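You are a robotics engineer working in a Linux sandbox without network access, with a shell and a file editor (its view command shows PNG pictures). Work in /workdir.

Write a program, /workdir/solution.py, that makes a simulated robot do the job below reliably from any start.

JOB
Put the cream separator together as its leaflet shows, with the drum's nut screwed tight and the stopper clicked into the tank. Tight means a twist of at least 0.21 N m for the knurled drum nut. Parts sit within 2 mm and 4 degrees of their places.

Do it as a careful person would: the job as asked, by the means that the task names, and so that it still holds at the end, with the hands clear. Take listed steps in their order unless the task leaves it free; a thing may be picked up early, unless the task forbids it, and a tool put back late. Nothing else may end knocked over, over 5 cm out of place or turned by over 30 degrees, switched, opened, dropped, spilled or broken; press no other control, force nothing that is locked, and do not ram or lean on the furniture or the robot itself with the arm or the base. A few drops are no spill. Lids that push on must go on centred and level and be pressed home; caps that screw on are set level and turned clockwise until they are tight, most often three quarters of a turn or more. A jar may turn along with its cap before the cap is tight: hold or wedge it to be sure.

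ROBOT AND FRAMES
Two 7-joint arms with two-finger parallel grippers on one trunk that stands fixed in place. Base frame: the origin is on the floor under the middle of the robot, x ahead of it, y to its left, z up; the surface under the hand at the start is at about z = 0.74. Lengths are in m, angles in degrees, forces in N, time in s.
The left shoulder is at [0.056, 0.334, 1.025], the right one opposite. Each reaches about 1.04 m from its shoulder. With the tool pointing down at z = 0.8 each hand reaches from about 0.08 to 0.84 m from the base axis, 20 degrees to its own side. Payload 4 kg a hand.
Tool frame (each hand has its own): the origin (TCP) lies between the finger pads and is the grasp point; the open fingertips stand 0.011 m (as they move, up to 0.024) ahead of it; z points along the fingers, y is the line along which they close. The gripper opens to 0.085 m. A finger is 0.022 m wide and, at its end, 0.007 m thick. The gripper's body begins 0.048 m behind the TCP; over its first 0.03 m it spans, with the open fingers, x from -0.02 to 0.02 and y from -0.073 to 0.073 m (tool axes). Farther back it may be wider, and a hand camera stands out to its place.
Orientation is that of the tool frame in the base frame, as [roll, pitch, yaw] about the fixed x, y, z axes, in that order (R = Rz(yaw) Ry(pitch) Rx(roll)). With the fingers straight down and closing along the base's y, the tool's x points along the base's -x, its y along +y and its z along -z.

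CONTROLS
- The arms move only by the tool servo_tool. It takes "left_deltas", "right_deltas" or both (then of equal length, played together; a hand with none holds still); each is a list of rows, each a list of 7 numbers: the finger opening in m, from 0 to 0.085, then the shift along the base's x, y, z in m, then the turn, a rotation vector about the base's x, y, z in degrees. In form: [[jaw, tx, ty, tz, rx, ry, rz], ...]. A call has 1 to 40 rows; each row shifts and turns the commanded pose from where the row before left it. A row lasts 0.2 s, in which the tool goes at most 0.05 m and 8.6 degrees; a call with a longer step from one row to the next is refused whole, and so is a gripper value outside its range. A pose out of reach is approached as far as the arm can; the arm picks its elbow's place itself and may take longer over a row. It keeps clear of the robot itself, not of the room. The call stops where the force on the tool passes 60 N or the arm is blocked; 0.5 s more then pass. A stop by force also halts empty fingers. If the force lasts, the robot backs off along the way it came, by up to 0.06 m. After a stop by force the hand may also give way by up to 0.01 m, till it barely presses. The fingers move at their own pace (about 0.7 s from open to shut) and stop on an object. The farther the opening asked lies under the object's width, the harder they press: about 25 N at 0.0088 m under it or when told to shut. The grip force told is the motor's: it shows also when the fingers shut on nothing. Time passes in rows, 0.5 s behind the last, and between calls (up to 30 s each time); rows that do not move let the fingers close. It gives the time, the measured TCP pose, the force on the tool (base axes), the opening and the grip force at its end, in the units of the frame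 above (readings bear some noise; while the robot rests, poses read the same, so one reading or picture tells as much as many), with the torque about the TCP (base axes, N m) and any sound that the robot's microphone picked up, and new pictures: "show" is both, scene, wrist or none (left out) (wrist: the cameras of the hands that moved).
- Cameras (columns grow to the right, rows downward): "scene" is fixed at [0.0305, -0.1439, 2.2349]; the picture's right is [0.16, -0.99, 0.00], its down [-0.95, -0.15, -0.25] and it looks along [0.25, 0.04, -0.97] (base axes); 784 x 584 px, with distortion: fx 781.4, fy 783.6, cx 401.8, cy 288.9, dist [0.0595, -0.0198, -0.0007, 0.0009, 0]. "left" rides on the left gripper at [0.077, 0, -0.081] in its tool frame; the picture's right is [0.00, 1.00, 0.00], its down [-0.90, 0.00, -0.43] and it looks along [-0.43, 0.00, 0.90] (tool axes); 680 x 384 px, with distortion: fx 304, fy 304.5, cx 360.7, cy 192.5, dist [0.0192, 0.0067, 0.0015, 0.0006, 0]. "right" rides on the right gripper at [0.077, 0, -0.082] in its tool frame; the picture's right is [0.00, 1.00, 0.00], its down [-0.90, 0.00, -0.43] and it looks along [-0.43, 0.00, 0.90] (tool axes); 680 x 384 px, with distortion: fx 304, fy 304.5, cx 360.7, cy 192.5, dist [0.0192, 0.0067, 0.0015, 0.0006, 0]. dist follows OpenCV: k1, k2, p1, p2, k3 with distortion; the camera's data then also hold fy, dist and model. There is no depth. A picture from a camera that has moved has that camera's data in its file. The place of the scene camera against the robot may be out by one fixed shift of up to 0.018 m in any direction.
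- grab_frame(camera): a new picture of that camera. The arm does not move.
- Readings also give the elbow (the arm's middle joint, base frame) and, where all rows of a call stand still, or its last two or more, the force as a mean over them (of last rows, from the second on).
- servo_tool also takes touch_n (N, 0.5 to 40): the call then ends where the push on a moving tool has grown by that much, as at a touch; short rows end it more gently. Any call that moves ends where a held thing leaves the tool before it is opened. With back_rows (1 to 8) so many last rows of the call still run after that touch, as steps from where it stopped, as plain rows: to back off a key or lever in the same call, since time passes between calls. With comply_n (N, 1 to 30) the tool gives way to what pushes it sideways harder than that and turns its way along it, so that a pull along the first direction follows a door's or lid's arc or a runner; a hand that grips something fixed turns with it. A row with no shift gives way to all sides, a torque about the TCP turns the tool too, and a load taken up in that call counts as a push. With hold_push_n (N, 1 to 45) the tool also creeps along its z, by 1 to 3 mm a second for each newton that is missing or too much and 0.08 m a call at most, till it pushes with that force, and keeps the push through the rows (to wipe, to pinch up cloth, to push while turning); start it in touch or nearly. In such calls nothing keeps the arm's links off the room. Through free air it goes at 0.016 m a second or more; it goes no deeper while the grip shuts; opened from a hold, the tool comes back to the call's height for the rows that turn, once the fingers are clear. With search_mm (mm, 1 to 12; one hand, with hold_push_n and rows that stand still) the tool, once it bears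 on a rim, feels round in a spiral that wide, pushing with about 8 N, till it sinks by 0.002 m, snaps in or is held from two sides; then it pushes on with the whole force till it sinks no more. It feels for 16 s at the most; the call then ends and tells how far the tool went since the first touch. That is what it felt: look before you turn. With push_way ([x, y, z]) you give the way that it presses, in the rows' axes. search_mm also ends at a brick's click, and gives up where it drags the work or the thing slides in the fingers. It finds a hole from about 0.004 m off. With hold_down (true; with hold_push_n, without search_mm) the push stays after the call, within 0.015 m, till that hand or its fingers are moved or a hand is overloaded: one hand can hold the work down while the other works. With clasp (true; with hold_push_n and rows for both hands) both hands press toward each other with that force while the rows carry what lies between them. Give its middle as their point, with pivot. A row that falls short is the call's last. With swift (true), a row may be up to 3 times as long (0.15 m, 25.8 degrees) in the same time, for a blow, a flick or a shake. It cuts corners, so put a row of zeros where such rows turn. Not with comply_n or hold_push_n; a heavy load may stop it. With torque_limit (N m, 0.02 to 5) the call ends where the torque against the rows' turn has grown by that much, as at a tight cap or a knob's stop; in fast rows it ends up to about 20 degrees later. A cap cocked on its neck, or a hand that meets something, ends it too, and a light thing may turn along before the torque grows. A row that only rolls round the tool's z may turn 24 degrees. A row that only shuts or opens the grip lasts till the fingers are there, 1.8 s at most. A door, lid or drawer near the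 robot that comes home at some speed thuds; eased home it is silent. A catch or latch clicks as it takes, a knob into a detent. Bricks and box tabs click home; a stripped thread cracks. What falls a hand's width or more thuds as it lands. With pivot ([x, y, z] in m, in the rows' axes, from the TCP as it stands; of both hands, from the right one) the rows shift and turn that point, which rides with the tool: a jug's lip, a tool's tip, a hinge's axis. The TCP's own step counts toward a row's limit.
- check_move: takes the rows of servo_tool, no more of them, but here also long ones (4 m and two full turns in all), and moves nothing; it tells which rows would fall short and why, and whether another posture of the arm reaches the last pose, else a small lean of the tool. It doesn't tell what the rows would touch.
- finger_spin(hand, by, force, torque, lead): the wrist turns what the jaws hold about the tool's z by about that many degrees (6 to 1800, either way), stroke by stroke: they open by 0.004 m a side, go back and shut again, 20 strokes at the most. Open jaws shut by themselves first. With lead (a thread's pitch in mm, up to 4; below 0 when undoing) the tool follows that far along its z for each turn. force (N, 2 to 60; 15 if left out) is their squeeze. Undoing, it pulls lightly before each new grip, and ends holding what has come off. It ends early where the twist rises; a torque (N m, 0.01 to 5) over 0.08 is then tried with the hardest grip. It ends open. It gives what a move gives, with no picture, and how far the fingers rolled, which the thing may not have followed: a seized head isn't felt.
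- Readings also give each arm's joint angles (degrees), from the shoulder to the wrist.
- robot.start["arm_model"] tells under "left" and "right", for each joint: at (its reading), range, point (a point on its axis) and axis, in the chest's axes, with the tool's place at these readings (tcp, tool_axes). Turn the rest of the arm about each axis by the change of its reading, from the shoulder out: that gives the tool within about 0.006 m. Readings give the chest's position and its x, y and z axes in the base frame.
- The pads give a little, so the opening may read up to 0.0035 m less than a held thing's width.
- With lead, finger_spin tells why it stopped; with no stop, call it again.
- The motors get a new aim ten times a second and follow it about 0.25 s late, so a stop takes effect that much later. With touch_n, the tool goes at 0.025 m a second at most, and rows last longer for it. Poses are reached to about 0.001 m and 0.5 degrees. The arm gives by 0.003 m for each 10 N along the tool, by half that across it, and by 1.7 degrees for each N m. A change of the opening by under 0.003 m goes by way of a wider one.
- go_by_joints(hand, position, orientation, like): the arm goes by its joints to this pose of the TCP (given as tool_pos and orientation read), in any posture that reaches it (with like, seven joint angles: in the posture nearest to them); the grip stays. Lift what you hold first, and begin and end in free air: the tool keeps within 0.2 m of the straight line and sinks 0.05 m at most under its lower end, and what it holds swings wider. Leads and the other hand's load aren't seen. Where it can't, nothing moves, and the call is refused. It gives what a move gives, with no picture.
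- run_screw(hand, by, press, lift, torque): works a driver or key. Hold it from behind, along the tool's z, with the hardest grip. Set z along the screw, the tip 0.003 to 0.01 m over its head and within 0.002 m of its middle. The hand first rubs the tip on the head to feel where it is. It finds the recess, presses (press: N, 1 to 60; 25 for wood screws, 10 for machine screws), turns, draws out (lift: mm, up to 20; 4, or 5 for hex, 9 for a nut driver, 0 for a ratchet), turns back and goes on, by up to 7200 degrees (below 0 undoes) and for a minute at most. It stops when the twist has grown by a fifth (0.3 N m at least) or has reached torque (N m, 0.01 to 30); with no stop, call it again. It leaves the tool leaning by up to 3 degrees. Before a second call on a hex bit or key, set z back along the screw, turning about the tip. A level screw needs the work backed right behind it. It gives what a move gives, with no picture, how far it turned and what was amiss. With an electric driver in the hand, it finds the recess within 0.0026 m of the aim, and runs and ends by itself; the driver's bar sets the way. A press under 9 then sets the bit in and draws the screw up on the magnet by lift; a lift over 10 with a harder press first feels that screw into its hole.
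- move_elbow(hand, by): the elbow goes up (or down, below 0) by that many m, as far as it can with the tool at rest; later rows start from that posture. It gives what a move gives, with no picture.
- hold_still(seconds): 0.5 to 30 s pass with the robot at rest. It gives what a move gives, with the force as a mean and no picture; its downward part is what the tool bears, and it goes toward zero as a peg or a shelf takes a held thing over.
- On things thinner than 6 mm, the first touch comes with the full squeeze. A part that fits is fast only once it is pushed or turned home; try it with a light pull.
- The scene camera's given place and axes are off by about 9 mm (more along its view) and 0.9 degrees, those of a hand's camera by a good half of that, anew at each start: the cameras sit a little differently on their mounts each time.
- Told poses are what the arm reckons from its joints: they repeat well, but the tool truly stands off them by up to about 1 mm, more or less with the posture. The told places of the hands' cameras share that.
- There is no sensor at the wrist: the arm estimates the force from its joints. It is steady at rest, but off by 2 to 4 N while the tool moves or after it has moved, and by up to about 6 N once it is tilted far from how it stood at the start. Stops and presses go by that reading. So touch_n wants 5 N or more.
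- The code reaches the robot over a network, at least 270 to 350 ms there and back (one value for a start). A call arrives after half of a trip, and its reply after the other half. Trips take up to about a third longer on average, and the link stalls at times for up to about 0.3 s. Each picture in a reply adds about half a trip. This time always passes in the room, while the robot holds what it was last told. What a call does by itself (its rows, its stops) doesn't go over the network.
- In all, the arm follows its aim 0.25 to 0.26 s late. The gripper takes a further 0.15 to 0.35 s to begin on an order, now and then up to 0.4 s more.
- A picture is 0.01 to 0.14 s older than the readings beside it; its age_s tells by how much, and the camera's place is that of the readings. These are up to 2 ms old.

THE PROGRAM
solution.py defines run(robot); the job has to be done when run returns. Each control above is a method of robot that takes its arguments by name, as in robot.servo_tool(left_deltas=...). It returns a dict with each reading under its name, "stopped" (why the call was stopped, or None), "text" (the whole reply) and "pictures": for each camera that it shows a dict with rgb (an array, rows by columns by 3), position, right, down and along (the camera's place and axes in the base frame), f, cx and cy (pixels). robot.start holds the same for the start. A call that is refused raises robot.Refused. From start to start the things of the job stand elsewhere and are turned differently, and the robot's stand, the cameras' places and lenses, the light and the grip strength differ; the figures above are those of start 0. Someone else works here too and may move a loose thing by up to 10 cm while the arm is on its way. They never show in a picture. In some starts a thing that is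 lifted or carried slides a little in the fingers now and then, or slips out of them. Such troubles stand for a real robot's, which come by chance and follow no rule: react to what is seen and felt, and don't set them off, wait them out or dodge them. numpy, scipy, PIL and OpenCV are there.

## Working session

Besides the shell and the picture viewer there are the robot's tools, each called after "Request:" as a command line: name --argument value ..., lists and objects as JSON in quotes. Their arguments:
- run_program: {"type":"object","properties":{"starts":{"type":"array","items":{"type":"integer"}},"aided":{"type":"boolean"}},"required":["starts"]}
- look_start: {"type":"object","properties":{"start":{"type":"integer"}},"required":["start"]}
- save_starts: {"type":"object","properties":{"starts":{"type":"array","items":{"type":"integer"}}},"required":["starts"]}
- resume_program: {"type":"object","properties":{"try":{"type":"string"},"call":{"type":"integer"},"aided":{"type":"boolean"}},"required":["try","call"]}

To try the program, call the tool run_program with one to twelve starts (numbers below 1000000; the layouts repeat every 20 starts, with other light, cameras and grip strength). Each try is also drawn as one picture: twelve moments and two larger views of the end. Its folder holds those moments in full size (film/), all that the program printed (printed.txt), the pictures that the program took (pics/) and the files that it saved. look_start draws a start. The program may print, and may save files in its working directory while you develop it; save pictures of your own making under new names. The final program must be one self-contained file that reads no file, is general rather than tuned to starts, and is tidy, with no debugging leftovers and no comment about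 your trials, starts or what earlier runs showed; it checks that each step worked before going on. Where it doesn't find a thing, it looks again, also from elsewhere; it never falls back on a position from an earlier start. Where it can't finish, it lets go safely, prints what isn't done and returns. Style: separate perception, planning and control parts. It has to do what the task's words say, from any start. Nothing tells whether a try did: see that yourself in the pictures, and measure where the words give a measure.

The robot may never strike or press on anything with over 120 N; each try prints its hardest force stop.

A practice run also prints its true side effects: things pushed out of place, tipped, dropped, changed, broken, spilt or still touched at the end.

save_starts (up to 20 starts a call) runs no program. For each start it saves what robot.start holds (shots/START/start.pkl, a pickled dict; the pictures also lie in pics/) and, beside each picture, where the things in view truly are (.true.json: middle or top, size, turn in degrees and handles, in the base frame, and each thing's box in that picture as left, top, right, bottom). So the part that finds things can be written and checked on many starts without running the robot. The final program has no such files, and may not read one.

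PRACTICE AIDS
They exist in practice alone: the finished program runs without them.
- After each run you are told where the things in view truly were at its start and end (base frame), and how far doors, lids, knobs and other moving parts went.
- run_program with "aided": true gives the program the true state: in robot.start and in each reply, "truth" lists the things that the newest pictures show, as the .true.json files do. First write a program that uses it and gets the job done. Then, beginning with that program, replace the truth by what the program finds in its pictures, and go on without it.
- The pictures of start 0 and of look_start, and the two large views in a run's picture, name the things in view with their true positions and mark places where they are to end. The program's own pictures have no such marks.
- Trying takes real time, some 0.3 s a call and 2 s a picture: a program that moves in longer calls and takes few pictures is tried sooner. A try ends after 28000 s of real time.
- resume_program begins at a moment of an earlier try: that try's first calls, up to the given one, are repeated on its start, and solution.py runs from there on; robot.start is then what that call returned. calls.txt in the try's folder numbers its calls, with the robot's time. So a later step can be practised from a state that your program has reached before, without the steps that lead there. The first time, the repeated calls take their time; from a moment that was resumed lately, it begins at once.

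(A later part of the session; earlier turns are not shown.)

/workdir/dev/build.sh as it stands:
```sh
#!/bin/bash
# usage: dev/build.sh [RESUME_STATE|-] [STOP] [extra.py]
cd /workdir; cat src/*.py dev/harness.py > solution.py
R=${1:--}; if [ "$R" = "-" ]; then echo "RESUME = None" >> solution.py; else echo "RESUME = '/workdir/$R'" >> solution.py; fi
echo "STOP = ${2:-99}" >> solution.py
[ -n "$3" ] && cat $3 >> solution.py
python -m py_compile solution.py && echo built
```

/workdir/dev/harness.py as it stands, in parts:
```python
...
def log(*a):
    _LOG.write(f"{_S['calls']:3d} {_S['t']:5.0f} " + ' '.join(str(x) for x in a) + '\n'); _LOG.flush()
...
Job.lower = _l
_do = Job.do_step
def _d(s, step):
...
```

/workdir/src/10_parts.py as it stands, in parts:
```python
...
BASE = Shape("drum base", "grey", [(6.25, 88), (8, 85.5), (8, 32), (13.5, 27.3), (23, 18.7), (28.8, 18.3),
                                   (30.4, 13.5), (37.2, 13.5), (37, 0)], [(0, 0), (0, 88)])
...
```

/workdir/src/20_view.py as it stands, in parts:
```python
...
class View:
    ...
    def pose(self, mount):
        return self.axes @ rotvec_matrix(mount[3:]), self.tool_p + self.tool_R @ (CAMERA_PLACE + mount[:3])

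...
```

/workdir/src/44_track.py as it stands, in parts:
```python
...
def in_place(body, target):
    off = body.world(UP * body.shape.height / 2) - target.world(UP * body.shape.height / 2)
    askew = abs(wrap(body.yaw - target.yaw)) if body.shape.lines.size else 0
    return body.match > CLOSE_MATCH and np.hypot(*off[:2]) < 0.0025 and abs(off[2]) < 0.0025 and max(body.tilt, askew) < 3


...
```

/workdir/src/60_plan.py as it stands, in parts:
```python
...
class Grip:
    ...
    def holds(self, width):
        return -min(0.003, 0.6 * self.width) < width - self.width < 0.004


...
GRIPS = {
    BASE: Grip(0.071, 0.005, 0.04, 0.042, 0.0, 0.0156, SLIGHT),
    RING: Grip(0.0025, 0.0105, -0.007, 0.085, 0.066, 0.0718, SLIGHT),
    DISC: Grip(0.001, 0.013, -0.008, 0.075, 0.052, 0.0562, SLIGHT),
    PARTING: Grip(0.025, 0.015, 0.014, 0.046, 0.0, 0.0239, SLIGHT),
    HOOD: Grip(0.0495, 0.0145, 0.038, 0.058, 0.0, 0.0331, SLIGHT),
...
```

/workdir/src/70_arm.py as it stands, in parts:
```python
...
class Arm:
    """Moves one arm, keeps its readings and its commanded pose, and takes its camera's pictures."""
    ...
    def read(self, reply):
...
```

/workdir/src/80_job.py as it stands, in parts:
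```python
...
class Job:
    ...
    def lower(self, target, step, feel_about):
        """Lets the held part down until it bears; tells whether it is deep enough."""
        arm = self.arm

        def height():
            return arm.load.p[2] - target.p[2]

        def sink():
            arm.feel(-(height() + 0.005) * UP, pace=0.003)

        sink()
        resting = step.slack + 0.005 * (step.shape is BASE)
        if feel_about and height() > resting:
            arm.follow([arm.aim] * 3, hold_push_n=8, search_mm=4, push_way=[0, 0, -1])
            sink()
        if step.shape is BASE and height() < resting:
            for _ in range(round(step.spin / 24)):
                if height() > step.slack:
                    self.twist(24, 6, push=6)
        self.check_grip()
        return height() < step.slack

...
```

```bash
cd /workdir; cut -c1-250 runs/015_start48/log.txt; echo; cut -c1-250 runs/015_start46/log.txt | tail -32
```

```text
  1     5     go_by_joints right {} [ 379.7 -310.1 1100.5] w85.1 
  2     8     go_by_joints left {} [ 359.7  269.5 1079.6] w85.1 
  9    29 calibrate housing [634.  -39.4 740. ] tilt0.0 yaw0.0 m0.77  mount[-4.7 -4.7  8. ][-0.6  0.5  0.5]
 17    58 calibrate housing [634.  -39.6 740. ] tilt0.0 yaw0.0 m0.81  mount[-6.3 -1.7 11.5][-0.1 -0.5  0.1]
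 18    65 aim_lugs housing [634.  -39.5 740. ] tilt0.0 yaw-0.1 m0.75 
 18    65 find milk tank 18v [ 744.4 -425.2  740. ]m0.77
 18    65 find blue spout 18v [ 471.5 -224.6  740. ]m0.85
 18    65 find yellow spout 18v [ 836.4 -171.9  740. ]m0.82
 18    65 find float chamber 18v [ 477.1 -458.8  740. ]m0.77
 18    65 find sealing ring 18v [665.6 341.4 759.5]m0.81
 18    65 find float 18v [ 590.  -176.2  740. ]m0.77
 18    65 find drum nut 18v [431.3 -39.8 740. ]m0.79
 18    65 find stopper 18v [ 604.7 -326.8  740. ]m0.83
 18    65 find drum hood 18v [676.9 159.7 749.5]m0.76
 18    65 find drum base 18v [525.9  70.3 746.1]m0.72t8
 18    65 find parting disc 18v [556.1 153.1 764.5]m0.75
 18    65 find cone disc 18v [471.4 252.2 764.5]m0.84 [566.2 342.4 764.5]m0.80 [476.3 347.1 764.5]m0.80 [466.5 157.  764.5]m0.78 [561.4 247.6 764.5]m0.78
 18    65 === STEP 0 drum base cpu30
 18    65 choose drum base right cost0.7 lean-8 yaw-90>270 to[634.  -39.5 815. ]
 19    95 refind v19 drum base [526.3  69.9 746.2] tilt7.9 yaw0.0 m0.79 err[-0.1 -0.2  0.8] ttilt8 d[ 0.4 -0.5  0.1]
 28   109 PRINT drum base: it is no longer between the fingers; trying again
 33   123 find drum base 3v [521.4  43.8 740. ]m0.79
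 33   123 choose drum base right cost0.0 lean0 yaw195>180 to[634.  -39.5 815. ]
 34   126 refind v23 drum base [521.4  43.6 740.1] tilt0.0 yaw-0.0 m0.73 err[ 0.4 -0.4  0.1] ttilt0 d[-0.1 -0.2  0.1]
 40   139 find_held v24 drum base [635.2 -40.7 856.7] tilt0.4 yaw-14.9 m0.77 err[ 0.5 -0.6  1.7] ttilt0 dhand[ 0.2  0.6 -1.8] w16.1 ref[ 0.1 -0.2  0.6]m0.75
 44   146     servo_tool right {'touch_n': 6} [632.8 -39.6 898.5] w16.1 stopped in row 13 (right hand): the force on the tool changed by as much as was asked; the commanded pose now 
 44   146 lower False from [ 0.8  0.1 39.8] to [-0.3 -0.6  9.3] q3 34
 46   149 find_held v25 drum base [634.7 -38.5 855. ] tilt1.0 yaw-15.2 m0.72 err[ 0.3 -1.2  1. ] ttilt1 dhand[ 0.2 -0.1 -0.1] w16.1 ref[ 0.2 -0.4  0.3]m0.75
 50   156     servo_tool right {'touch_n': 6} [633.8 -37.1 899.6] w16.1 stopped in row 13 (right hand): the force on the tool changed by as much as was asked; the commanded pose now 
 51   174     servo_tool right {'hold_push_n': 8, 'search_mm': 4} [630.2 -40.3 895.5] w15.6  the right tool went since the first touch: [-0.0035, -0.0032, -0.004]
 52   175     servo_tool right {'touch_n': 6} [630.  -40.5 895.5] w15.6 stopped in row 4 (right hand): the force on the tool changed by as much as was asked; the commanded pose now l
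 53   177     servo_tool right {'hold_push_n': 6} [629.7 -39.  896.3] w15.6 
 54   179     servo_tool right {'hold_push_n': 6} [630.3 -37.9 896.6] w15.6 
 55   181     servo_tool right {'hold_push_n': 6} [631.4 -39.3 896.9] w15.6 
 56   183     servo_tool right {'hold_push_n': 6} [632.4 -40.2 896.8] w15.6 
 57   185     servo_tool right {'hold_push_n': 6} [632.2 -41.2 896.8] w15.6 
 57   185 lower False from [ 0.6  1.2 39.4] to [-2.4 -1.5  7.7] q3 50
 59   191 find_held v26 drum base [631.6 -39.1 852.5] tilt1.3 yaw-15.4 m0.76 err[ 0.6 -1.1  1.5] ttilt1 dhand[-1.6 -0.2 -1.6] w15.6 ref[ 0.2 -0.3  0.3]m0.76
 61   194 find_held v27 drum base [633.7 -39.4 855.8] tilt0.6 yaw-14.9 m0.77 err[ 0.1 -0.6  1.8] ttilt0 dhand[-0.1 -0.1 -0.4] w15.6 ref[ 0.1 -0.2  0.3]m0.73
 65   201     servo_tool right {'touch_n': 6} [632.2 -38.7 895.7] w15.6 stopped in row 14 (right hand): the force on the tool changed by as much as was asked; the commanded pose now 
 66   203     servo_tool right {'hold_push_n': 6} [632.2 -37.9 896.5] w15.6 
 67   205     servo_tool right {'hold_push_n': 6} [632.7 -36.9 896.3] w15.6 
 68   207     servo_tool right {'hold_push_n': 6} [633.8 -36.5 894.9] w15.6 
 69   209     servo_tool right {'hold_push_n': 6} [634.9 -37.9 889.5] w16.1 
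 69   209 lower True from [-0.1 -0.3 40.3] to [-0.   0.1  2.5] q3 45
 71   213 find_set_down v28 drum base [634.2 -39.6 816.9] tilt0.4 yaw-15.1 m0.82 err[-0.1  0.4  1.9] ttilt0 d[0.3 0.  1.9] ok
 71   213 === STEP 1 sealing ring cpu34
 71   213 choose sealing ring left cost1.6 lean10 yaw90>30 to[634.  -39.5 828.7]
 73   223 refind v29 sealing ring [666.2 342.1 759.7] tilt0.0 yaw-0.0 m0.80 err[0.2 0.1 0.8] ttilt0 d[0.5 0.7 0.2]
 82   241 find_held v30 sealing ring [631.3 -39.6 918.8] tilt0.9 yaw-59.9 m0.55 err[-0.7 -0.6  0.9] ttilt1 dhand[ 0.8 -0.2 -0.4] w72.0 ref[-0.2 -0.2  0.2]m0.74
 84   249     servo_tool left {'touch_n': 6} [633.5 -40.6 854.8] w72.0 stopped in row 29 (left hand): the force on the tool changed by as much as was asked; the commanded pose now l
 84   249 lower True from [ 0.1  0.3 88.5] to [ 0.5 -0.8 13.6] q3 12
 86   252 find_set_down v31 sealing ring [634.  -40.  831.2] tilt1.7 yaw-60.1 m0.74 err[-1.1 -0.   2.3] ttilt0 d[ 0.  -0.6  2.5] ok
 86   252 === STEP 2 cone disc cpu35
 86   252 choose cone disc left cost0.5 lean10 yaw30>30 to[634.  -39.5 836. ]
 87   256 refind v32 cone disc [471.2 251.9 764.6] tilt0.0 yaw-0.0 m0.68 err[ 0.2 -0.1  0.6] ttilt0 d[-0.2 -0.3  0.1]
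 92   269 find_held v33 cone disc [632.3 -41.  917.3] tilt1.0 yaw0.2 m0.65 err[-0.8 -1.   2.3] ttilt0 dhand[ 1.1 -0.3 -1.8] w57.3 ref[ 0.  -0.2 -0. ]m0.70
 96   279     servo_tool left {'touch_n': 6} [632.8 -40.  855.5] w57.3 stopped in row 28 (left hand): the force on the tool changed by as much as was asked; the commanded pose now l
 96   279 lower True from [-0.9 -0.9 81.3] to [-0.4 -0.3  7.3] q3 11
 98   282 find_set_down v34 cone disc [634.2 -39.2 838.1] tilt1.2 yaw-0.1 m0.76 err[0.1 0.7 2.1] ttilt0 d[0.3 0.2 2.1] ok
 98   282 === STEP 3 cone disc cpu36
 98   282 PRINT Stopped: dev stop. Not done: cone disc, cone disc, cone disc, cone disc, parting disc, drum hood, drum nut, blue spout, yellow spout, float chamber, float, milk tank, stopper.
101   289 END cpu36

 18    64 find drum base 18v [569.2 177.3 749.5]m0.80
 18    64 find parting disc 18v [477.2 201.2 764.5]m0.83
 18    64 find cone disc 18v [356.8 373.6 764.5]m0.88 [388.4 186.2 764.5]m0.88 [372.7 279.9 764.5]m0.88 [461.6 294.8 764.5]m0.87 [445.7 388.7 764.5]m0.87
 18    64 === STEP 0 drum base cpu33
 18    64 choose drum base left cost0.9 lean0 yaw135>120 to[534.1  10.4 815. ]
 19    96 refind v19 drum base [569.3 177.2 749.5] tilt0.0 yaw0.0 m0.85 err[0.3 0.2 0.5] ttilt0 d[ 0.1 -0.1 -0. ]
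 28   112 find_held v20 drum base [535.7  11.3 855.1] tilt0.2 yaw-15.2 m0.81 err[0.6 0.1 1.1] ttilt0 dhand[-0.8  0.2  0.3] w15.9 ref[ 0.4 -0.7  0.3]m0.77
 32   119     servo_tool left {'touch_n': 6} [534.3   9.6 898.6] w15.6 stopped in row 14 (left hand): the force on the tool changed by as much as was asked; the commanded pose now l
 33   121     servo_tool left {'hold_push_n': 6} [534.7   9.2 899.9] w15.6 
 34   123     servo_tool left {'hold_push_n': 6} [534.2   9.2 900. ] w15.6 
 35   125     servo_tool left {'hold_push_n': 6} [534.3   8.8 899.2] w15.6 
 36   127     servo_tool left {'hold_push_n': 6} [534.9  10.3 892.1] w15.6 
 36   127 lower True from [ 0.3 -0.3 39.4] to [1.  0.1 0.8] q3 -0
 38   132 find_set_down v21 drum base [534.6  10.1 815.8] tilt0.1 yaw-15.1 m0.84 err[0.7 0.2 0.8] ttilt0 d[ 0.2 -0.2  0.8] ok
 38   132 === STEP 1 sealing ring cpu34
 38   132 choose sealing ring left cost0.4 lean0 yaw90>45 to[534.1  10.4 828.7]
 39   136 refind v22 sealing ring [542.8 411.  759.6] tilt0.0 yaw-0.0 m0.82 err[-0.2  1.   0.7] ttilt0 d[-0.2  1.4  0.1]
 44   149 find_held v23 sealing ring [533.4   8.7 914. ] tilt1.1 yaw-45.5 m0.67 err[ 0.4 -0.3  0.1] ttilt1 dhand[-0.   0.1 -0.6] w70.8 ref[ 0.3  0.1 -0.1]m0.75
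 48   153 find_held v24 sealing ring [534.9  10.5 918.3] tilt0.7 yaw-45.5 m0.68 err[0.9 0.5 0.4] ttilt0 dhand[-0.1  0.  -0.2] w70.8 ref[0.3 0.1 0.1]m0.78
 50   161     servo_tool left {'touch_n': 6} [534.4  10.4 854.8] w70.8 stopped in row 29 (left hand): the force on the tool changed by as much as was asked; the commanded pose now l
 50   161 lower True from [-0.2 -0.2 88.5] to [ 0.1 -0.2 13.9] q3 4
 52   165 find_set_down v25 sealing ring [534.    9.3 830.7] tilt0.9 yaw-45.2 m0.78 err[ 0.  -0.7  1.8] ttilt0 d[-0.3 -1.   2. ] ok
 52   165 === STEP 2 cone disc cpu35
 52   165 choose cone disc left cost1.1 lean10 yaw150>120 to[534.1  10.4 836. ]
 53   170 refind v26 cone disc [356.1 373.6 764.6] tilt0.0 yaw-0.0 m0.78 err[0.1 0.6 0.6] ttilt0 d[-0.7 -0.1  0.1]
 60   185 find_held v27 cone disc [534.6  10.  916.9] tilt0.9 yaw-30.1 m0.71 err[ 0.7 -1.1  0.9] ttilt0 dhand[ 0.7 -0.2 -1.3] w56.4 ref[-0.2 -0.2 -0.1]m0.76
 64   195     servo_tool left {'touch_n': 6} [535.    9.3 855. ] w56.4 stopped in row 29 (left hand): the force on the tool changed by as much as was asked; the commanded pose now l
 64   195 lower True from [ 1.2 -0.  80. ] to [0.2 0.1 6.3] q3 24
 66   198 find_set_down v28 cone disc [534.1  11.2 836.9] tilt0.7 yaw-30.1 m0.74 err[0.1 0.2 0.9] ttilt0 d[-0.3  0.9  0.9] ok
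 66   198 === STEP 3 cone disc cpu36
 66   198 PRINT Stopped: dev stop. Not done: cone disc, cone disc, cone disc, cone disc, parting disc, drum hood, drum nut, blue spout, yellow spout, float chamber, float, milk tank, stopper.
 69   204 END cpu36
```

```bash
cd /workdir; sed -n 17,34p runs/015_start48/calls.txt | cut -c1-260; ls runs/015_start48 runs/015_start48/film; cat dev/lib.py
```

```text
17 58.5 s servo_tool
18 64.8 s servo_tool
19 95.2 s servo_tool
20 96.5 s servo_tool
21 97.5 s servo_tool
22 98.6 s servo_tool
23 102.2 s servo_tool
24 103.2 s servo_tool
25 104.2 s servo_tool
26 105.3 s servo_tool
27 106.9 s servo_tool
28 109.1 s servo_tool
29 110.7 s servo_tool
30 112.5 s servo_tool
31 115.8 s servo_tool
32 119.4 s servo_tool
33 122.9 s servo_tool
34 125.9 s servo_tool
runs/015_start48:
calls.txt
film
film.png
log.txt
pics
printed.txt
solution.py
state00.z
state01.z
state02.z
state03.z
view001.z
view002.z
view003.z
view004.z
view005.z
view006.z
view007.z
view008.z
view009.z
view010.z
view011.z
view012.z
view013.z
view014.z
view015.z
view016.z
view017.z
view018.z
view019.z
view020.z
view021.z
view022.z
view023.z
view024.z
view025.z
view026.z
view027.z
view028.z
view029.z
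view030.z
view031.z
view032.z
view033.z
view034.z

runs/015_start48/film:
00_0s.png
01_18s.png
02_35s.png
03_55s.png
04_95s.png
05_116s.png
06_132s.png
07_156s.png
08_183s.png
09_220s.png
10_249s.png
11_289s.png
import glob,pickle,json,sys,time
for _f in sorted(glob.glob('/workdir/src/*.py')): exec(compile(open(_f).read(),_f,'exec'))
np.set_printoptions(precision=1,suppress=True,linewidth=170)
def start(i): return pickle.load(open(f'/workdir/shots/{i}/start.pkl','rb'))
def view_of(d,side,cam=None):
    return View(d['pictures'][side],cam or Camera(),np.array(d[side+'_tool_pos']),Rotation.from_euler('xyz',d[side+'_orientation'],degrees=True).as_matrix(),d[side+'_gripper_width'])
def pkl_view(f,cam,w=0.085):
    d=pickle.load(open(f,'rb'));v=View(d['pic'],cam,d['p'],d['R'],d.get('w',w));v.truth=d.get('truth');return v
def draw(v,bodies=(),scale=2,others=(),mask=True,gamma=.8,crop=None):
    im=cv2.resize((255*(v.rgb/255.)**gamma).astype('uint8'),None,fx=scale,fy=scale,interpolation=cv2.INTER_CUBIC)
    if mask:
        m=cv2.resize(v.free.astype('uint8'),None,fx=scale,fy=scale,interpolation=cv2.INTER_NEAREST)
        cv2.drawContours(im,cv2.findContours(m,cv2.RETR_LIST,cv2.CHAIN_APPROX_NONE)[0],-1,(255,0,255),1)
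    for b in bodies:
        P,T=outline(b,v,[o for o in list(others)+list(bodies) if o is not b])
        for p in v.project(b.world(P))[v.sees(b.world(P))]: cv2.circle(im,tuple(int(x) for x in ((p+.5)*scale-.5)*16),14,(0,255,0),-1,cv2.LINE_AA,4)
    if crop is not None:
        c=(v.project(crop[0])*scale).astype(int);r=crop[1];im=cv2.copyMakeBorder(im,r,r,r,r,0);c=np.clip(c,0,v.size*scale);im=im[c[1]:c[1]+2*r,c[0]:c[0]+2*r]
    return np.ascontiguousarray(im[::-1,::-1])
def sheet(ims,cols,out='/workdir/v/m.png',labels=None):
    ims=list(ims)
    if labels:
        for im,l in zip(ims,labels): cv2.putText(im,str(l),(4,16),0,.5,(255,255,0),1)
    ims+=[ims[0]*0]*(-len(ims)%cols)
    cv2.imwrite(out,np.vstack([np.hstack(ims[i:i+cols]) for i in range(0,len(ims),cols)])[:,:,::-1])
TN={'drum base':BASE,'red sealing ring':RING,'cone disc':DISC,'white parting disc':PARTING,'drum hood':HOOD,'blue skim milk spout':BLUE,'yellow cream spout':YELLOW,'white float chamber':CHAMBER,'red float':FLOAT,'milk tank':TANK,'knurled drum nut':NUT,'tank stopper':STOPPER}
def tbody(t):
    sh=TN[t['name']];c=np.array(t['centre'],float);c[2]=t['foot_top_z'][0]
    if sh in(BLUE,YELLOW): c-=0.0355*heading(float(t['yaw']))
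    b=Body(sh,c,turn('z',t['yaw']));b.ttilt=t['tilt'];return b
def truth(i):
    seen={}
    for f in glob.glob(f'/workdir/shots/{i}/**/*.true.json',recursive=True):
        for t in json.load(open(f))['things']: seen[(t['name'],tuple(t['centre']))]=t
    return [tbody(t) for t in seen.values() if t['name'] in TN]
SURV=sorted(glob.glob('/workdir/runs/01[34]_*/survey.pkl'))
def load_survey(f):
    d=pickle.load(open(f,'rb'));cams={k:Camera() for k in SIDES};V={}
    for k in SIDES:
        v0=view_of(d['start'],k,cams[k]);learn_table(v0)
        V[k]=[v0]+[view_of(r,k,cams[k]) for s,p,R,r in d['shots'] if s==k and np.linalg.norm(r[k+'_tool_pos']-p)<.01]
    T={}
    for r in [d['start']]+[s[3] for s in d['shots']]:
        for t in r['truth']: T[(t['name'],tuple(np.round(np.array(t['centre'])/.02)))]=t
    return d,V,list(T.values())

def cal_survey(f):
    cal=pickle.load(open('/workdir/v/cal.pkl','rb'))
    d,V,T=load_survey(f);views=[]
    for k in SIDES:
        if (f,k) not in cal: continue
        V[k][0].camera.mount=cal[f,k][0]
        for v in V[k]: v.update();v.side=k
        views+=V[k]
    H=Body(HOUSING,np.mean([cal[f,k][1] for k in SIDES if (f,k) in cal],0))
    return d,views,[tbody(t) for t in T if t['name'] in TN],H
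SH={s.name:s for s in (HOUSING,BASE,RING,DISC,PARTING,HOOD,NUT,BLUE,YELLOW,CHAMBER,FLOAT,TANK,STOPPER)}
def found_of(n): return [Body(SH[a],p,R) for a,p,R in pickle.load(open(f'/workdir/v/found{n}.pkl','rb'))]
```

```bash
cd /workdir; python - <<'E'
import re
def sub(f,a,b):
    s=open(f).read(); assert s.count(a)==1,(f,a,s.count(a)); open(f,'w').write(s.replace(a,b))
sub('src/80_job.py','step.slack + 0.005 * (step.shape is BASE)','step.slack + 0.008 * (step.shape is BASE)')
sub('src/44_track.py','abs(off[2]) < 0.0025','abs(off[2]) < 0.0035')
sub('dev/harness.py',"_do = Job.do_step","""_sj = Arm.set_jaw
def _j(s, o):
    _sj(s, o); log('jaw', '%.0f' % (o * 1000), 'w%.1f' % (s.width * 1000), s.pose.p * 1000, 'f', np.array(s.reply[s.side + '_wrist_force']))
Arm.set_jaw = _j
_cg = Job.check_grip
def _c(s):
    if s.arm.held and not GRIPS[s.arm.held.shape].holds(s.arm.width): log('LOST w%.1f' % (s.arm.width * 1000), s.arm.pose.p * 1000, s.arm.reply['text'].split('\\n')[-1][:150])
    _cg(s)
Job.check_grip = _c
_do = Job.do_step""")
E
dev/build.sh
```

```text
built
```

Request:
run_program --starts '[16,17,18,19,40,41,42,43]' --aided true

```text
start 16: the program ran to its end; ended at 485 s after 162 calls; force stops 0; side effects: none; picture: runs/016_start16/film.png
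truly, at the start (base frame, m): drum base middle [0.36, 0.011, 0.784], turned -111.0 degrees; red sealing ring middle [0.556, 0.404, 0.761], turned -83.0 degrees; cone disc middle [0.368, 0.377, 0.771], turned -83.0 degrees; cone disc middle [0.379, 0.282, 0.771], turned -83.0 degrees; cone disc middle [0.39, 0.188, 0.771], turned -83.0 degrees; cone disc middle [0.457, 0.387, 0.771], turned -83.0 degrees; cone disc middle [0.468, 0.293, 0.771], turned -83.0 degrees; white parting disc middle [0.479, 0.199, 0.781], turned -83.0 degrees; drum hood middle [0.567, 0.304, 0.777], turned -83.0 degrees; blue skim milk spout middle [0.383, -0.214, 0.761], turned -91.0 degrees; yellow cream spout middle [0.73, -0.102, 0.762], turned -110.0 degrees; white float chamber middle [0.336, -0.419, 0.761], turned 49.0 degrees; red float middle [0.582, -0.23, 0.754], turned 130.0 degrees; milk tank middle [0.734, -0.349, 0.79], turned 172.0 degrees; knurled drum nut middle [0.588, -0.108, 0.746], turned 114.0 degrees; tank stopper middle [0.599, -0.324, 0.798], turned 5.0 degrees
truly, at the end (base frame, m): cone disc middle [0.457, 0.387, 0.771], turned -83.0 degrees; cone disc middle [0.468, 0.293, 0.771], turned -83.0 degrees; white parting disc middle [0.479, 0.199, 0.781], turned -83.0 degrees; drum hood middle [0.567, 0.304, 0.777], turned -83.0 degrees; blue skim milk spout middle [0.383, -0.214, 0.761], turned -91.0 degrees; yellow cream spout middle [0.73, -0.102, 0.762], turned -110.0 degrees; white float chamber middle [0.336, -0.419, 0.761], turned 49.0 degrees; red float middle [0.582, -0.23, 0.754], turned 130.0 degrees; milk tank middle [0.734, -0.349, 0.79], turned 172.0 degrees; tank stopper middle [0.599, -0.324, 0.798], turned 5.0 degrees; drying board middle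 [0.478, 0.294, 0.76], turned -83.0 degrees; sprouter lid middle [0.394, 0.62, 0.756], turned -90.0 degrees
cone disc: it is no longer between the fingers; trying again
Stopped: there is no way to take the cone disc. Not done: cone disc, cone disc, cone disc, parting disc, drum hood, drum nut, blue spout, yellow spout, float chamber, float, milk tank, stopper.

start 17: the program ran to its end; ended at 169 s after 39 calls; force stops 0; side effects: none; picture: runs/016_start17/film.png
truly, at the start (base frame, m): drum base middle [0.531, 0.12, 0.793], turned -84.0 degrees; red sealing ring middle [0.511, 0.319, 0.761], turned -84.0 degrees; cone disc middle [0.322, 0.294, 0.771], turned -84.0 degrees; cone disc middle [0.332, 0.2, 0.771], turned -84.0 degrees; cone disc middle [0.342, 0.105, 0.771], turned -84.0 degrees; cone disc middle [0.412, 0.304, 0.771], turned -84.0 degrees; cone disc middle [0.421, 0.209, 0.771], turned -84.0 degrees; white parting disc middle [0.431, 0.115, 0.781], turned -84.0 degrees; drum hood middle [0.521, 0.219, 0.777], turned -84.0 degrees; blue skim milk spout middle [0.317, -0.262, 0.761], turned -90.0 degrees; yellow cream spout middle [0.485, -0.313, 0.762], turned -85.0 degrees; white float chamber middle [0.365, -0.498, 0.761], turned -88.0 degrees; red float middle [0.612, -0.155, 0.754], turned -49.0 degrees; milk tank middle [0.661, -0.381, 0.79], turned -109.0 degrees; knurled drum nut middle [0.338, -0.012, 0.746], turned -54.0 degrees; tank stopper middle [0.474, -0.455, 0.798], turned 83.0 degrees
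truly, at the end (base frame, m): drum base middle [0.531, 0.12, 0.793], turned -84.0 degrees; red sealing ring middle [0.511, 0.319, 0.761], turned -84.0 degrees; cone disc middle [0.322, 0.294, 0.771], turned -84.0 degrees; cone disc middle [0.332, 0.2, 0.771], turned -84.0 degrees; cone disc middle [0.342, 0.105, 0.771], turned -84.0 degrees; cone disc middle [0.412, 0.304, 0.771], turned -84.0 degrees; cone disc middle [0.421, 0.209, 0.771], turned -84.0 degrees; white parting disc middle [0.431, 0.115, 0.781], turned -84.0 degrees; drum hood middle [0.521, 0.219, 0.777], turned -84.0 degrees; blue skim milk spout middle [0.317, -0.262, 0.761], turned -90.0 degrees; yellow cream spout middle [0.485, -0.313, 0.762], turned -85.0 degrees; white float chamber middle [0.365, -0.498, 0.761], turned -88.0 degrees; red float middle [0.612, -0.155, 0.754], turned -49.0 degrees; milk tank middle [0.661, -0.381, 0.79], turned -109.0 degrees; knurled drum nut middle [0.338, -0.012, 0.746], turned -54.0 degrees; tank stopper middle [0.474, -0.455, 0.798], turned 83.0 degrees
Stopped: the drum nut wasn't found. Not done: drum base, sealing ring, cone disc, cone disc, cone disc, cone disc, cone disc, parting disc, drum hood, drum nut, blue spout, yellow spout, float chamber, float, milk tank, stopper.

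start 18: the program ran to its end; ended at 1618 s after 511 calls; force stops 0; side effects: none; picture: runs/016_start18/film.png
truly, at the start (base frame, m): drum base middle [0.652, -0.184, 0.784], turned 85.0 degrees; red sealing ring middle [0.504, 0.33, 0.761], turned -90.0 degrees; cone disc middle [0.314, 0.325, 0.771], turned -90.0 degrees; cone disc middle [0.314, 0.23, 0.771], turned -90.0 degrees; cone disc middle [0.314, 0.135, 0.771], turned -90.0 degrees; cone disc middle [0.404, 0.325, 0.771], turned -90.0 degrees; cone disc middle [0.404, 0.23, 0.771], turned -90.0 degrees; white parting disc middle [0.404, 0.135, 0.781], turned -90.0 degrees; drum hood middle [0.515, 0.423, 0.768], turned 13.0 degrees; blue skim milk spout middle [0.326, -0.245, 0.761], turned -108.0 degrees; yellow cream spout middle [0.508, -0.243, 0.762], turned -84.0 degrees; white float chamber middle [0.385, -0.477, 0.761], turned -41.0 degrees; red float middle [0.285, -0.093, 0.754], turned -87.0 degrees; milk tank middle [0.594, -0.425, 0.79], turned -90.0 degrees; knurled drum nut middle [0.299, 0.035, 0.746], turned 11.0 degrees; tank stopper middle [0.771, -0.182, 0.798], turned -128.0 degrees
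truly, at the end (base frame, m): drum base middle [0.484, -0.04, 0.859], turned 90.0 degrees; red sealing ring middle [0.484, -0.04, 0.831], turned -135.0 degrees; drum hood middle [0.484, -0.04, 0.862], turned -48.0 degrees; blue skim milk spout middle [0.613, 0.027, 0.774], turned -80.0 degrees; yellow cream spout middle [0.408, 0.246, 0.777], turned 173.0 degrees; white float chamber middle [0.484, -0.04, 0.918], turned 30.0 degrees; milk tank middle [0.485, -0.04, 0.983], turned -49.0 degrees; tank stopper middle [0.771, -0.182, 0.798], turned -128.0 degrees; drying board middle [0.414, 0.23, 0.76], turned -90.0 degrees; sprouter lid middle [0.344, 0.57, 0.756], turned -90.0 degrees; yellow seed tray middle [0.514, 0.57, 0.762], turned -90.0 degrees; separator leaflet middle [0.712, 0.226, 0.873], turned -78.0 degrees
sealing ring: it doesn't go down to its place; trying again
sealing ring: it doesn't go down to its place; trying again
sealing ring: it doesn't go down to its place; trying again
blue spout: it is no longer between the fingers; trying again
milk tank: it is no longer between the fingers; trying again
milk tank: it isn't seen in its place; trying again
Stopped: the milk tank wasn't found. Not done: milk tank, stopper.

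start 19: the program ran to its end; ended at 1003 s after 300 calls; force stops 0; side effects: none; picture: runs/016_start19/film.png
truly, at the start (base frame, m): drum base middle [0.338, 0.054, 0.784], turned -82.0 degrees; red sealing ring middle [0.521, 0.37, 0.761], turned -97.0 degrees; cone disc middle [0.331, 0.389, 0.771], turned -97.0 degrees; cone disc middle [0.319, 0.295, 0.771], turned -97.0 degrees; cone disc middle [0.307, 0.201, 0.771], turned -97.0 degrees; cone disc middle [0.421, 0.378, 0.771], turned -97.0 degrees; cone disc middle [0.409, 0.283, 0.771], turned -97.0 degrees; white parting disc middle [0.397, 0.189, 0.781], turned -97.0 degrees; drum hood middle [0.508, 0.271, 0.777], turned -97.0 degrees; blue skim milk spout middle [0.334, -0.256, 0.761], turned -90.0 degrees; yellow cream spout middle [0.707, -0.196, 0.762], turned -18.0 degrees; white float chamber middle [0.355, -0.475, 0.761], turned 145.0 degrees; red float middle [0.29, -0.046, 0.754], turned 177.0 degrees; milk tank middle [0.595, -0.403, 0.79], turned -89.0 degrees; knurled drum nut middle [0.258, 0.027, 0.746], turned 98.0 degrees; tank stopper middle [0.498, -0.233, 0.798], turned 64.0 degrees
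truly, at the end (base frame, m): drum base middle [0.484, -0.025, 0.866], turned -98.0 degrees; red sealing ring middle [0.484, -0.032, 0.839], turned -146.0 degrees; drum hood middle [0.484, -0.024, 0.869], turned -137.0 degrees; blue skim milk spout middle [0.448, 0.111, 0.786], turned -149.0 degrees; yellow cream spout middle [0.48, 0.189, 0.771], turned 120.0 degrees; white float chamber middle [0.249, -0.166, 0.802], turned 52.0 degrees; red float middle [0.289, -0.046, 0.754], turned 177.0 degrees; milk tank middle [0.595, -0.403, 0.79], turned -89.0 degrees; knurled drum nut middle [0.483, -0.017, 0.903], turned 72.0 degrees; tank stopper middle [0.498, -0.233, 0.798], turned 64.0 degrees; drying board middle [0.419, 0.282, 0.76], turned -97.0 degrees; sprouter lid middle [0.344, 0.57, 0.756], turned -90.0 degrees; yellow seed tray middle [0.514, 0.57, 0.762], turned -90.0 degrees
drum nut: it is no longer between the fingers; trying again
float chamber: it is no longer between the fingers; trying again
Stopped: the float chamber wasn't found. Not done: float chamber, float, milk tank, stopper.

start 40: the program ran to its end; ended at 893 s after 270 calls; force stops 0; side effects: none; picture: runs/016_start40/film.png
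truly, at the start (base frame, m): drum base middle [0.546, 0.146, 0.793], turned 11.0 degrees; red sealing ring middle [0.504, 0.342, 0.761], turned -90.0 degrees; cone disc middle [0.314, 0.337, 0.771], turned -90.0 degrees; cone disc middle [0.314, 0.242, 0.771], turned -90.0 degrees; cone disc middle [0.314, 0.147, 0.771], turned -90.0 degrees; cone disc middle [0.404, 0.337, 0.771], turned -90.0 degrees; cone disc middle [0.404, 0.242, 0.771], turned -90.0 degrees; white parting disc middle [0.404, 0.147, 0.781], turned -90.0 degrees; drum hood middle [0.504, 0.242, 0.777], turned -90.0 degrees; blue skim milk spout middle [0.317, -0.256, 0.761], turned -88.0 degrees; yellow cream spout middle [0.484, -0.242, 0.762], turned -88.0 degrees; white float chamber middle [0.431, -0.442, 0.761], turned 99.0 degrees; red float middle [0.289, -0.055, 0.754], turned 82.0 degrees; milk tank middle [0.715, -0.404, 0.79], turned -92.0 degrees; knurled drum nut middle [0.595, 0.028, 0.746], turned 179.0 degrees; tank stopper middle [0.712, -0.15, 0.798], turned -111.0 degrees
truly, at the end (base frame, m): drum base middle [0.484, -0.04, 0.859], turned -3.0 degrees; drum hood middle [0.484, -0.04, 0.862], turned -125.0 degrees; blue skim milk spout middle [0.461, -0.014, 0.849], turned 132.0 degrees; yellow cream spout middle [0.46, -0.065, 0.885], turned -135.0 degrees; red float middle [0.483, -0.041, 0.926], turned 81.0 degrees; milk tank middle [0.484, -0.041, 0.987], turned -48.0 degrees; knurled drum nut middle [0.484, -0.04, 0.897], turned 161.0 degrees; tank stopper middle [0.484, -0.041, 1.007], turned -81.0 degrees; drying board middle [0.414, 0.242, 0.76], turned -90.0 degrees; sprouter lid middle [0.344, 0.57, 0.756], turned -90.0 degrees; yellow seed tray middle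 [0.514, 0.57, 0.762], turned -90.0 degrees

start 41: the program ran to its end; ended at 1176 s after 352 calls; force stops 0; side effects: none; picture: runs/016_start41/film.png
truly, at the start (base frame, m): drum base middle [0.64, 0.161, 0.793], turned -92.0 degrees; red sealing ring middle [0.646, 0.361, 0.761], turned -92.0 degrees; cone disc middle [0.456, 0.363, 0.771], turned -92.0 degrees; cone disc middle [0.453, 0.268, 0.771], turned -92.0 degrees; cone disc middle [0.45, 0.173, 0.771], turned -92.0 degrees; cone disc middle [0.546, 0.36, 0.771], turned -92.0 degrees; cone disc middle [0.543, 0.265, 0.771], turned -92.0 degrees; white parting disc middle [0.54, 0.17, 0.781], turned -92.0 degrees; drum hood middle [0.643, 0.261, 0.777], turned -92.0 degrees; blue skim milk spout middle [0.446, -0.067, 0.761], turned -95.0 degrees; yellow cream spout middle [0.877, -0.157, 0.762], turned 2.0 degrees; white float chamber middle [0.457, -0.315, 0.761], turned -112.0 degrees; red float middle [0.69, -0.115, 0.754], turned -124.0 degrees; milk tank middle [0.748, -0.345, 0.79], turned -95.0 degrees; knurled drum nut middle [0.43, 0.071, 0.746], turned 5.0 degrees; tank stopper middle [0.585, -0.324, 0.798], turned -98.0 degrees
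truly, at the end (base frame, m): blue skim milk spout middle [0.602, 0.025, 0.849], turned 155.0 degrees; yellow cream spout middle [0.662, -0.013, 0.885], turned -43.0 degrees; white float chamber middle [0.637, 0.011, 0.922], turned 59.0 degrees; red float middle [0.638, 0.012, 0.926], turned -122.0 degrees; milk tank middle [0.748, -0.345, 0.79], turned -95.0 degrees; tank stopper middle [0.585, -0.324, 0.798], turned -98.0 degrees; drying board middle [0.553, 0.264, 0.76], turned -92.0 degrees; sprouter lid middle [0.494, 0.62, 0.756], turned -90.0 degrees
float: it doesn't go down to its place; trying again
float: it isn't seen in its place; trying again
Stopped: the float wasn't found. Not done: float, milk tank, stopper.

start 42: the program ran to its end; ended at 404 s after 133 calls; force stops 0; side effects: none; picture: runs/016_start42/film.png
truly, at the start (base frame, m): drum base middle [0.696, -0.118, 0.784], turned 109.0 degrees; red sealing ring middle [0.552, 0.273, 0.761], turned -91.0 degrees; cone disc middle [0.362, 0.269, 0.771], turned -91.0 degrees; cone disc middle [0.361, 0.174, 0.771], turned -91.0 degrees; cone disc middle [0.36, 0.079, 0.771], turned -91.0 degrees; cone disc middle [0.452, 0.269, 0.771], turned -91.0 degrees; cone disc middle [0.451, 0.174, 0.771], turned -91.0 degrees; white parting disc middle [0.45, 0.079, 0.781], turned -91.0 degrees; drum hood middle [0.551, 0.173, 0.777], turned -91.0 degrees; blue skim milk spout middle [0.377, -0.332, 0.761], turned -87.0 degrees; yellow cream spout middle [0.635, -0.304, 0.762], turned 180.0 degrees; white float chamber middle [0.488, -0.533, 0.761], turned -28.0 degrees; red float middle [0.329, -0.122, 0.754], turned 64.0 degrees; milk tank middle [0.69, -0.476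, 0.79], turned 90.0 degrees; knurled drum nut middle [0.4, -0.02, 0.746], turned -81.0 degrees; tank stopper middle [0.441, -0.127, 0.798], turned 35.0 degrees
truly, at the end (base frame, m): drum base middle [0.534, -0.09, 0.859], turned 90.0 degrees; red sealing ring middle [0.535, -0.09, 0.831], turned -116.0 degrees; cone disc middle [0.534, -0.09, 0.843], turned -160.0 degrees; cone disc middle [0.361, 0.174, 0.771], turned -91.0 degrees; cone disc middle [0.359, 0.072, 0.772], turned -75.0 degrees; cone disc middle [0.534, -0.09, 0.847], turned -130.0 degrees; cone disc middle [0.451, 0.174, 0.771], turned -91.0 degrees; white parting disc middle [0.45, 0.079, 0.781], turned -91.0 degrees; drum hood middle [0.551, 0.173, 0.777], turned -91.0 degrees; blue skim milk spout middle [0.377, -0.332, 0.761], turned -87.0 degrees; yellow cream spout middle [0.635, -0.304, 0.762], turned 180.0 degrees; white float chamber middle [0.488, -0.533, 0.761], turned -28.0 degrees; red float middle [0.329, -0.122, 0.754], turned 64.0 degrees; milk tank middle [0.69, -0.476, 0.79], turned 90.0 degrees; knurled drum nut middle [0.4, -0.02, 0.746], turned -81.0 degrees; tank stopper middle [0.441, -0.127, 0.798], turned 35.0 degrees
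cone disc: it isn't seen in the fingers; trying again
Stopped: the cone disc wasn't found. Not done: cone disc, cone disc, cone disc, parting disc, drum hood, drum nut, blue spout, yellow spout, float chamber, float, milk tank, stopper.

start 43: the program ran to its end; ended at 808 s after 248 calls; force stops 0; side effects: none; picture: runs/016_start43/film.png
truly, at the start (base frame, m): drum base middle [0.628, 0.166, 0.793], turned -133.0 degrees; red sealing ring middle [0.631, 0.405, 0.761], turned -91.0 degrees; cone disc middle [0.441, 0.405, 0.771], turned -91.0 degrees; cone disc middle [0.438, 0.31, 0.771], turned -91.0 degrees; cone disc middle [0.436, 0.215, 0.771], turned -91.0 degrees; cone disc middle [0.531, 0.403, 0.771], turned -91.0 degrees; cone disc middle [0.528, 0.308, 0.771], turned -91.0 degrees; white parting disc middle [0.526, 0.213, 0.781], turned -91.0 degrees; drum hood middle [0.628, 0.305, 0.777], turned -91.0 degrees; blue skim milk spout middle [0.473, -0.186, 0.761], turned -95.0 degrees; yellow cream spout middle [0.635, -0.184, 0.762], turned -83.0 degrees; white float chamber middle [0.455, -0.409, 0.761], turned 149.0 degrees; red float middle [0.431, 0.018, 0.754], turned -5.0 degrees; milk tank middle [0.839, -0.189, 0.79], turned 15.0 degrees; knurled drum nut middle [0.464, -0.05, 0.746], turned 169.0 degrees; tank stopper middle [0.721, -0.354, 0.798], turned -35.0 degrees
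truly, at the end (base frame, m): drum base middle [0.634, 0.01, 0.859], turned 175.0 degrees; drum hood middle [0.634, 0.011, 0.862], turned -120.0 degrees; blue skim milk spout middle [0.609, 0.036, 0.849], turned 135.0 degrees; yellow cream spout middle [0.609, -0.015, 0.885], turned -135.0 degrees; milk tank middle [0.633, 0.011, 0.987], turned 32.0 degrees; knurled drum nut middle [0.634, 0.01, 0.897], turned -132.0 degrees; tank stopper middle [0.633, 0.011, 1.007], turned 10.0 degrees; drying board middle [0.538, 0.307, 0.76], turned -91.0 degrees
```

```bash
cd /workdir; grep -v " find " runs/016_start43/log.txt | cut -c1-190 | sed -e 's/stopped in row.*//' -e "s/servo_tool //" | awk 'NR>5' | awk '/STEP 7/{p=1} p' 
```

```text
114   316 === STEP 7 parting disc cpu49
114   316 choose parting disc left cost0.1 lean0 yaw30>15 to[634.5  11.2 853.5]
115   319 refind v41 parting disc [526.1 214.4 764.6] tilt0.0 yaw-0.0 m0.74 err[ 0.1  1.4 -0.2] ttilt0 d[ 0.  -0.5  0.1]
122   330 jaw 0 w23.2 [525.9 214.8 805. ] f [ 0.3 -1.5  0.3]
124   335 find_held v42 parting disc [632.9  12.8 915.9] tilt0.9 yaw-14.9 m0.69 err[-0.2  0.6  0.2] ttilt1 dhand[ 0.9  0.6 -0.2] w23.2 ref[-0.1 -0.3 -0.1]m0.73
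126   342     left {'touch_n': 6} [635.7  11.5 893.7] w23.2 
126   342 lower True from [-0.1  0.3 63.3] to [-0.1 -0.4  0.4] q3 -8
127   344 jaw 46 w46.1 [635.7  11.4 893.7] f [ 0.  -1.4 -0.4]
128   345 find_set_down v43 parting disc [634.7  11.4 855.1] tilt0.8 yaw-15.1 m0.75 err[0.6 1.2 1.4] ttilt0 d[ 0.2 -0.4  1.6] ok
128   345 === STEP 8 drum hood cpu50
128   345 choose drum hood left cost0.4 lean0 yaw45>15 to[634.5  11.2 834. ]
129   349 refind v44 drum hood [628.5 306.8 749.5] tilt0.0 yaw-0.0 m0.78 err[0.5 1.8 0.8] ttilt0 d[-0.3 -0.7  0. ]
135   358 jaw 0 w34.5 [628.4 307.2 813.2] f [ 1.2 -0.7 -0.5]
137   364 find_held v45 drum hood [633.9  12.  916.8] tilt1.1 yaw-30.2 m0.79 err[0.4 1.1 0.1] ttilt1 dhand[ 0.4  0.  -0.6] w34.5 ref[ 0.5 -0.6  0.1]m0.73
140   373     left {'touch_n': 6} [635.3  11.9 898.1] w34.5 
140   373 lower True from [-0.1  0.3 83.9] to [-0.4  0.3  0.8] q3 -9
141   375 jaw 58 w57.7 [635.4  11.9 898.1] f [ 0.2  0.3 -0.4]
142   377 find_set_down v46 drum hood [634.6  12.  835.2] tilt0.9 yaw-30.1 m0.83 err[0.1 0.9 1.5] ttilt0 d[0.  0.2 1.2] ok
142   377 === STEP 9 drum nut cpu51
142   377 choose drum nut left cost0.5 lean0 yaw105>165 to[634.5  11.2 891. ]
143   381 refind v47 drum nut [464.4 -49.1 740. ] tilt0.0 yaw0.0 m0.76 err[0.4 0.9 0.5] ttilt0 d[ 0.5  0.  -0. ]
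145   387 jaw 0 w29.6 [464.4 -49.1 765.1] f [ 1.5 -0.8 -0.1]
147   393 find_held v48 drum nut [635.3  11.8 918.5] tilt1.3 yaw59.7 m0.66 err[ 0.5  0.7 -0. ] ttilt0 dhand[-0.1 -0.2 -0.4] w29.6 ref[ 0.4 -0.4  0.4]m0.80
149   397     left {'touch_n': 6} [634.2  11.2 924.7] w29.6 
149   397 lower True from [-0.3 -0.  30. ] to [ 0.1 -0.5  8.6] q3 23
150   402     left {'hold_push_n': 4} [635.6  11.5 924.1] w28.7 
151   434     finger_spin left {'by': 360} [635.2  11.  923.9] w43.5  fingers rolled: 360.0 strokes: 3
153   467     finger_spin left {'by': 360} [634.9  10.7 921.8] w43.5  fingers rolled: 360.0 strokes: 3
155   501     finger_spin left {'by': 360} [635.5  10.  920.8] w43.5  fingers rolled: 360.0 strokes: 3
157   534     finger_spin left {'by': 360} [635.   10.3 919.4] w43.5  fingers rolled: 360.0 strokes: 3
159   567     finger_spin left {'by': 360} [635.4   9.6 917.8] w43.5  fingers rolled: 360.0 strokes: 3
161   605     finger_spin left {'by': 360} [635.2   9.7 918. ] w43.2 the twist at the wrist rose to the torque asked for fingers rolled: 217.0 strokes: 4
162   606 jaw 50 w50.5 [635.2   9.7 917.9] f [ 0.7 -1.4 -1.8]
163   608 find_set_down v49 drum nut [634.8  10.8 891.2] tilt0.7 yaw59.9 m0.78 err[0.8 0.9 0.7] ttilt0 d[ 0.3 -1.   0.2] ok
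163   608 === STEP 10 blue spout cpu52
163   608 choose float left cost0.7 lean-15 yaw135>135 to[634.5  11.2 912. ]
163   608 choose stopper right cost1.8 lean-25 yaw180>225 to[634.5  11.2 948. ]
163   608 choose blue spout left cost1.3 lean0 yaw235>105 to[634.5  11.2 828. ]
164   614 refind v50 blue spout [ 477.7 -149.   740.3] tilt0.0 yaw-95.6 m0.84 err[1.6 1.6 0.3] ttilt0 yerr-0.6 d[0.7 0.5 0.3]
166   620 jaw 0 w4.3 [ 526.4 -183.6  790.5] f [ 1.6 -0.4 -0.2]
168   628 find_held v51 blue spout [635.5  12.9 917.7] tilt0.1 yaw134.4 m0.73 err[1.4 1.  0.7] ttilt0 yerr-0.6 dhand[-0.2  0.3  0.3] w4.3 ref[ 0.7 -0.5  0.1]m0.69
172   639 lower True from [-0.1  0.1 89.4] to [ 0.3 -0.2 -0.1] q3 -12
173   640 jaw 20 w20.0 [577.4  -4.2 878.2] f [ 0.6 -1.7  0.6]
174   642 find_set_down v52 blue spout [635.   11.9 828.1] tilt0.3 yaw134.8 m0.80 err[0.9 0.9 0.1] ttilt0 yerr-0.2 d[0.5 0.1 0.1] ok
174   642 === STEP 11 yellow spout cpu56
174   642 choose yellow spout left cost0.5 lean0 yaw67>15 to[634.5  11.2 863. ]
175   647 refind v53 yellow spout [ 630.8 -147.8  740.1] tilt0.0 yaw-82.8 m0.85 err[0.1 1.  0.6] ttilt0 yerr0.2 d[0.2 0.6 0.1]
180   655 jaw 0 w4.3 [ 575.5 -124.6  786.4] f [ 1.8 -0.6  0.7]
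182   661 find_held v54 yellow spout [634.8  12.9 920.3] tilt0.1 yaw-134.4 m0.71 err[-0.3  1.8 -0.2] ttilt0 yerr0.6 dhand[-0.1  0.9  0.6] w4.3 ref[ 0.1  0.3 -0. ]m0.75
186   670     left {'touch_n': 6} [620.1  69.1 909.3] w4.3 
186   670 lower True from [ 1.   0.9 55.2] to [ 0.7  0.2 -0.4] q3 -27
187   671 jaw 20 w20.0 [620.2  69.  909.2] f [ 0.3 -1.  -0.4]
188   673 find_set_down v55 yellow spout [635.5  12.  862.7] tilt0.3 yaw-135.0 m0.77 err[0.3 1.  0.2] ttilt0 yerr0.0 d[ 1.   0.2 -0.3] ok
188   673 === STEP 12 float chamber cpu57
188   673 choose float chamber right cost0.9 lean0 yaw195>255 to[634.5  11.2 901. ]
190   680 refind v56 float chamber [ 456.  -409.9  740. ] tilt0.0 yaw-0.0 m0.76 err[ 1.  -0.9  0.5] ttilt0 d[ 0.4 -0.8  0. ]
198   692 jaw 0 w4.1 [ 441.2 -351.2  784.3] f [0.2 1.  0.5]
200   698 find_held v57 float chamber [632.8  10.4 928.7] tilt0.6 yaw59.6 m0.66 err[ 0.8 -0.4  0.2] ttilt1 dhand[0.2 0.  0.1] w4.1 ref[1.3 0.4 0.2]m0.64
203   704     right {'touch_n': 6} [575.7  25.4 945.3] w4.1 
203   704 lower True from [ 0.   0.2 27.8] to [-0.7 -0.2  0.2] q3 18
204   706 jaw 20 w20.0 [575.7  25.4 945.3] f [-0.5  1.   0.5]
205   708 find_set_down v58 float chamber [633.9  10.3 901. ] tilt0.1 yaw59.9 m0.70 err[0.9 0.4 0.5] ttilt0 d[-0.6 -0.2  0. ] ok
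205   708 === STEP 13 float cpu59
205   708 choose float right cost0.6 lean-15 yaw225>240 to[634.5  11.2 912. ]
206   712 refind v59 float [431.7  18.2 740. ] tilt0.0 yaw0.0 m0.78 err[ 0.7  0.2 -0.4] ttilt0 d[ 0.4 -1.4  0. ]
210   719 jaw 0 w13.9 [429.3  15.3 780.9] f [-2.   2.4  3.2]
212   725 find_held v60 float [635.6  10.4 960.5] tilt1.2 yaw14.7 m0.70 err[ 0.5 -0.8 -1. ] ttilt0 dhand[-0.4  0.3  0.8] w13.9 ref[-1.  -0.7  0.2]m0.70
216   733     right {'touch_n': 6} [632.9   7.7 953.1] w13.9 
216   733 lower True from [ 0.9  0.1 50. ] to [0.7 0.  0.1] q3 21
217   735 jaw 34 w34.5 [633.    7.7 953.1] f [1.1 2.  0.5]
218   736 find_set_down v61 float [634.9  10.8 912.4] tilt0.9 yaw14.9 m0.76 err[ 0.1 -0.2  0. ] ttilt0 d[0.4 0.3 0.4] ok
218   736 === STEP 14 milk tank cpu61
218   736 choose milk tank right cost0.7 lean-15 yaw225>240 to[634.5  11.2 937. ]
219   740 refind v62 milk tank [ 840.1 -189.2  740. ] tilt0.0 yaw-0.0 m0.76 err[ 1.1 -0.2 -0. ] ttilt0 d[ 0.6 -0.3 -0. ]
224   749 jaw 0 w2.9 [ 776.3 -127.8  826.1] f [2.  0.6 1.3]
226   755 find_held v63 milk tank [636.3  12.2 965.2] tilt0.3 yaw14.9 m0.66 err[ 1.2 -0.6  1.2] ttilt1 dhand[ 3.1  0.5 -0.9] w2.3 ref[0. 0. 0.]m0.00
229   761     right {'touch_n': 6} [ 556.    52.6 1022.9] w2.3 
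229   761 lower True from [ 0.4  0.2 27.3] to [0.1 1.1 1.3] q3 21
230   762 jaw 24 w24.1 [ 556.4   51.7 1023.1] f [-1.6  0.5  0.6]
231   764 find_set_down v64 milk tank [634.7  11.  937.4] tilt0.1 yaw14.9 m0.76 err[0.6 0.1 0.4] ttilt0 d[0.2 0.5 0.4] ok
231   764 === STEP 15 stopper cpu62
231   764 choose stopper right cost1.0 lean-25 yaw180>225 to[634.5  11.2 948. ]
232   770 refind v65 stopper [ 720.7 -354.1  740. ] tilt0.0 yaw0.0 m0.80 err[-0.3 -0.1 -0.3] ttilt0 d[-0.5 -0.1 -0. ]
239   781 jaw 0 w19.1 [ 718.1 -354.   852.8] f [-0.3  2.9 -1.8]
241   789 find_held v66 stopper [ 635.    10.2 1051.9] tilt0.6 yaw44.7 m0.72 err[ 0.6 -0.8 -0.4] ttilt0 dhand[ 0.9  1.2 -0.2] w19.1 ref[-0.2  0.8  0.1]m0.83
245   801     right {'touch_n': 6} [ 631.1    8.9 1060.8] w19.1 
245   801 lower True from [  0.1  -0.8 104.2] to [-0.2  0.2  0.9] q3 30
246   802 jaw 45 w44.7 [ 631.2    8.9 1060.8] f [-0.7  0.   1.1]
247   804 find_set_down v67 stopper [633.5  10.5 946.6] tilt0.1 yaw44.9 m0.76 err[ 0.6 -0.4 -2.6] ttilt0 d[-1.   0.  -1.4] ok
248   808 END cpu65
```

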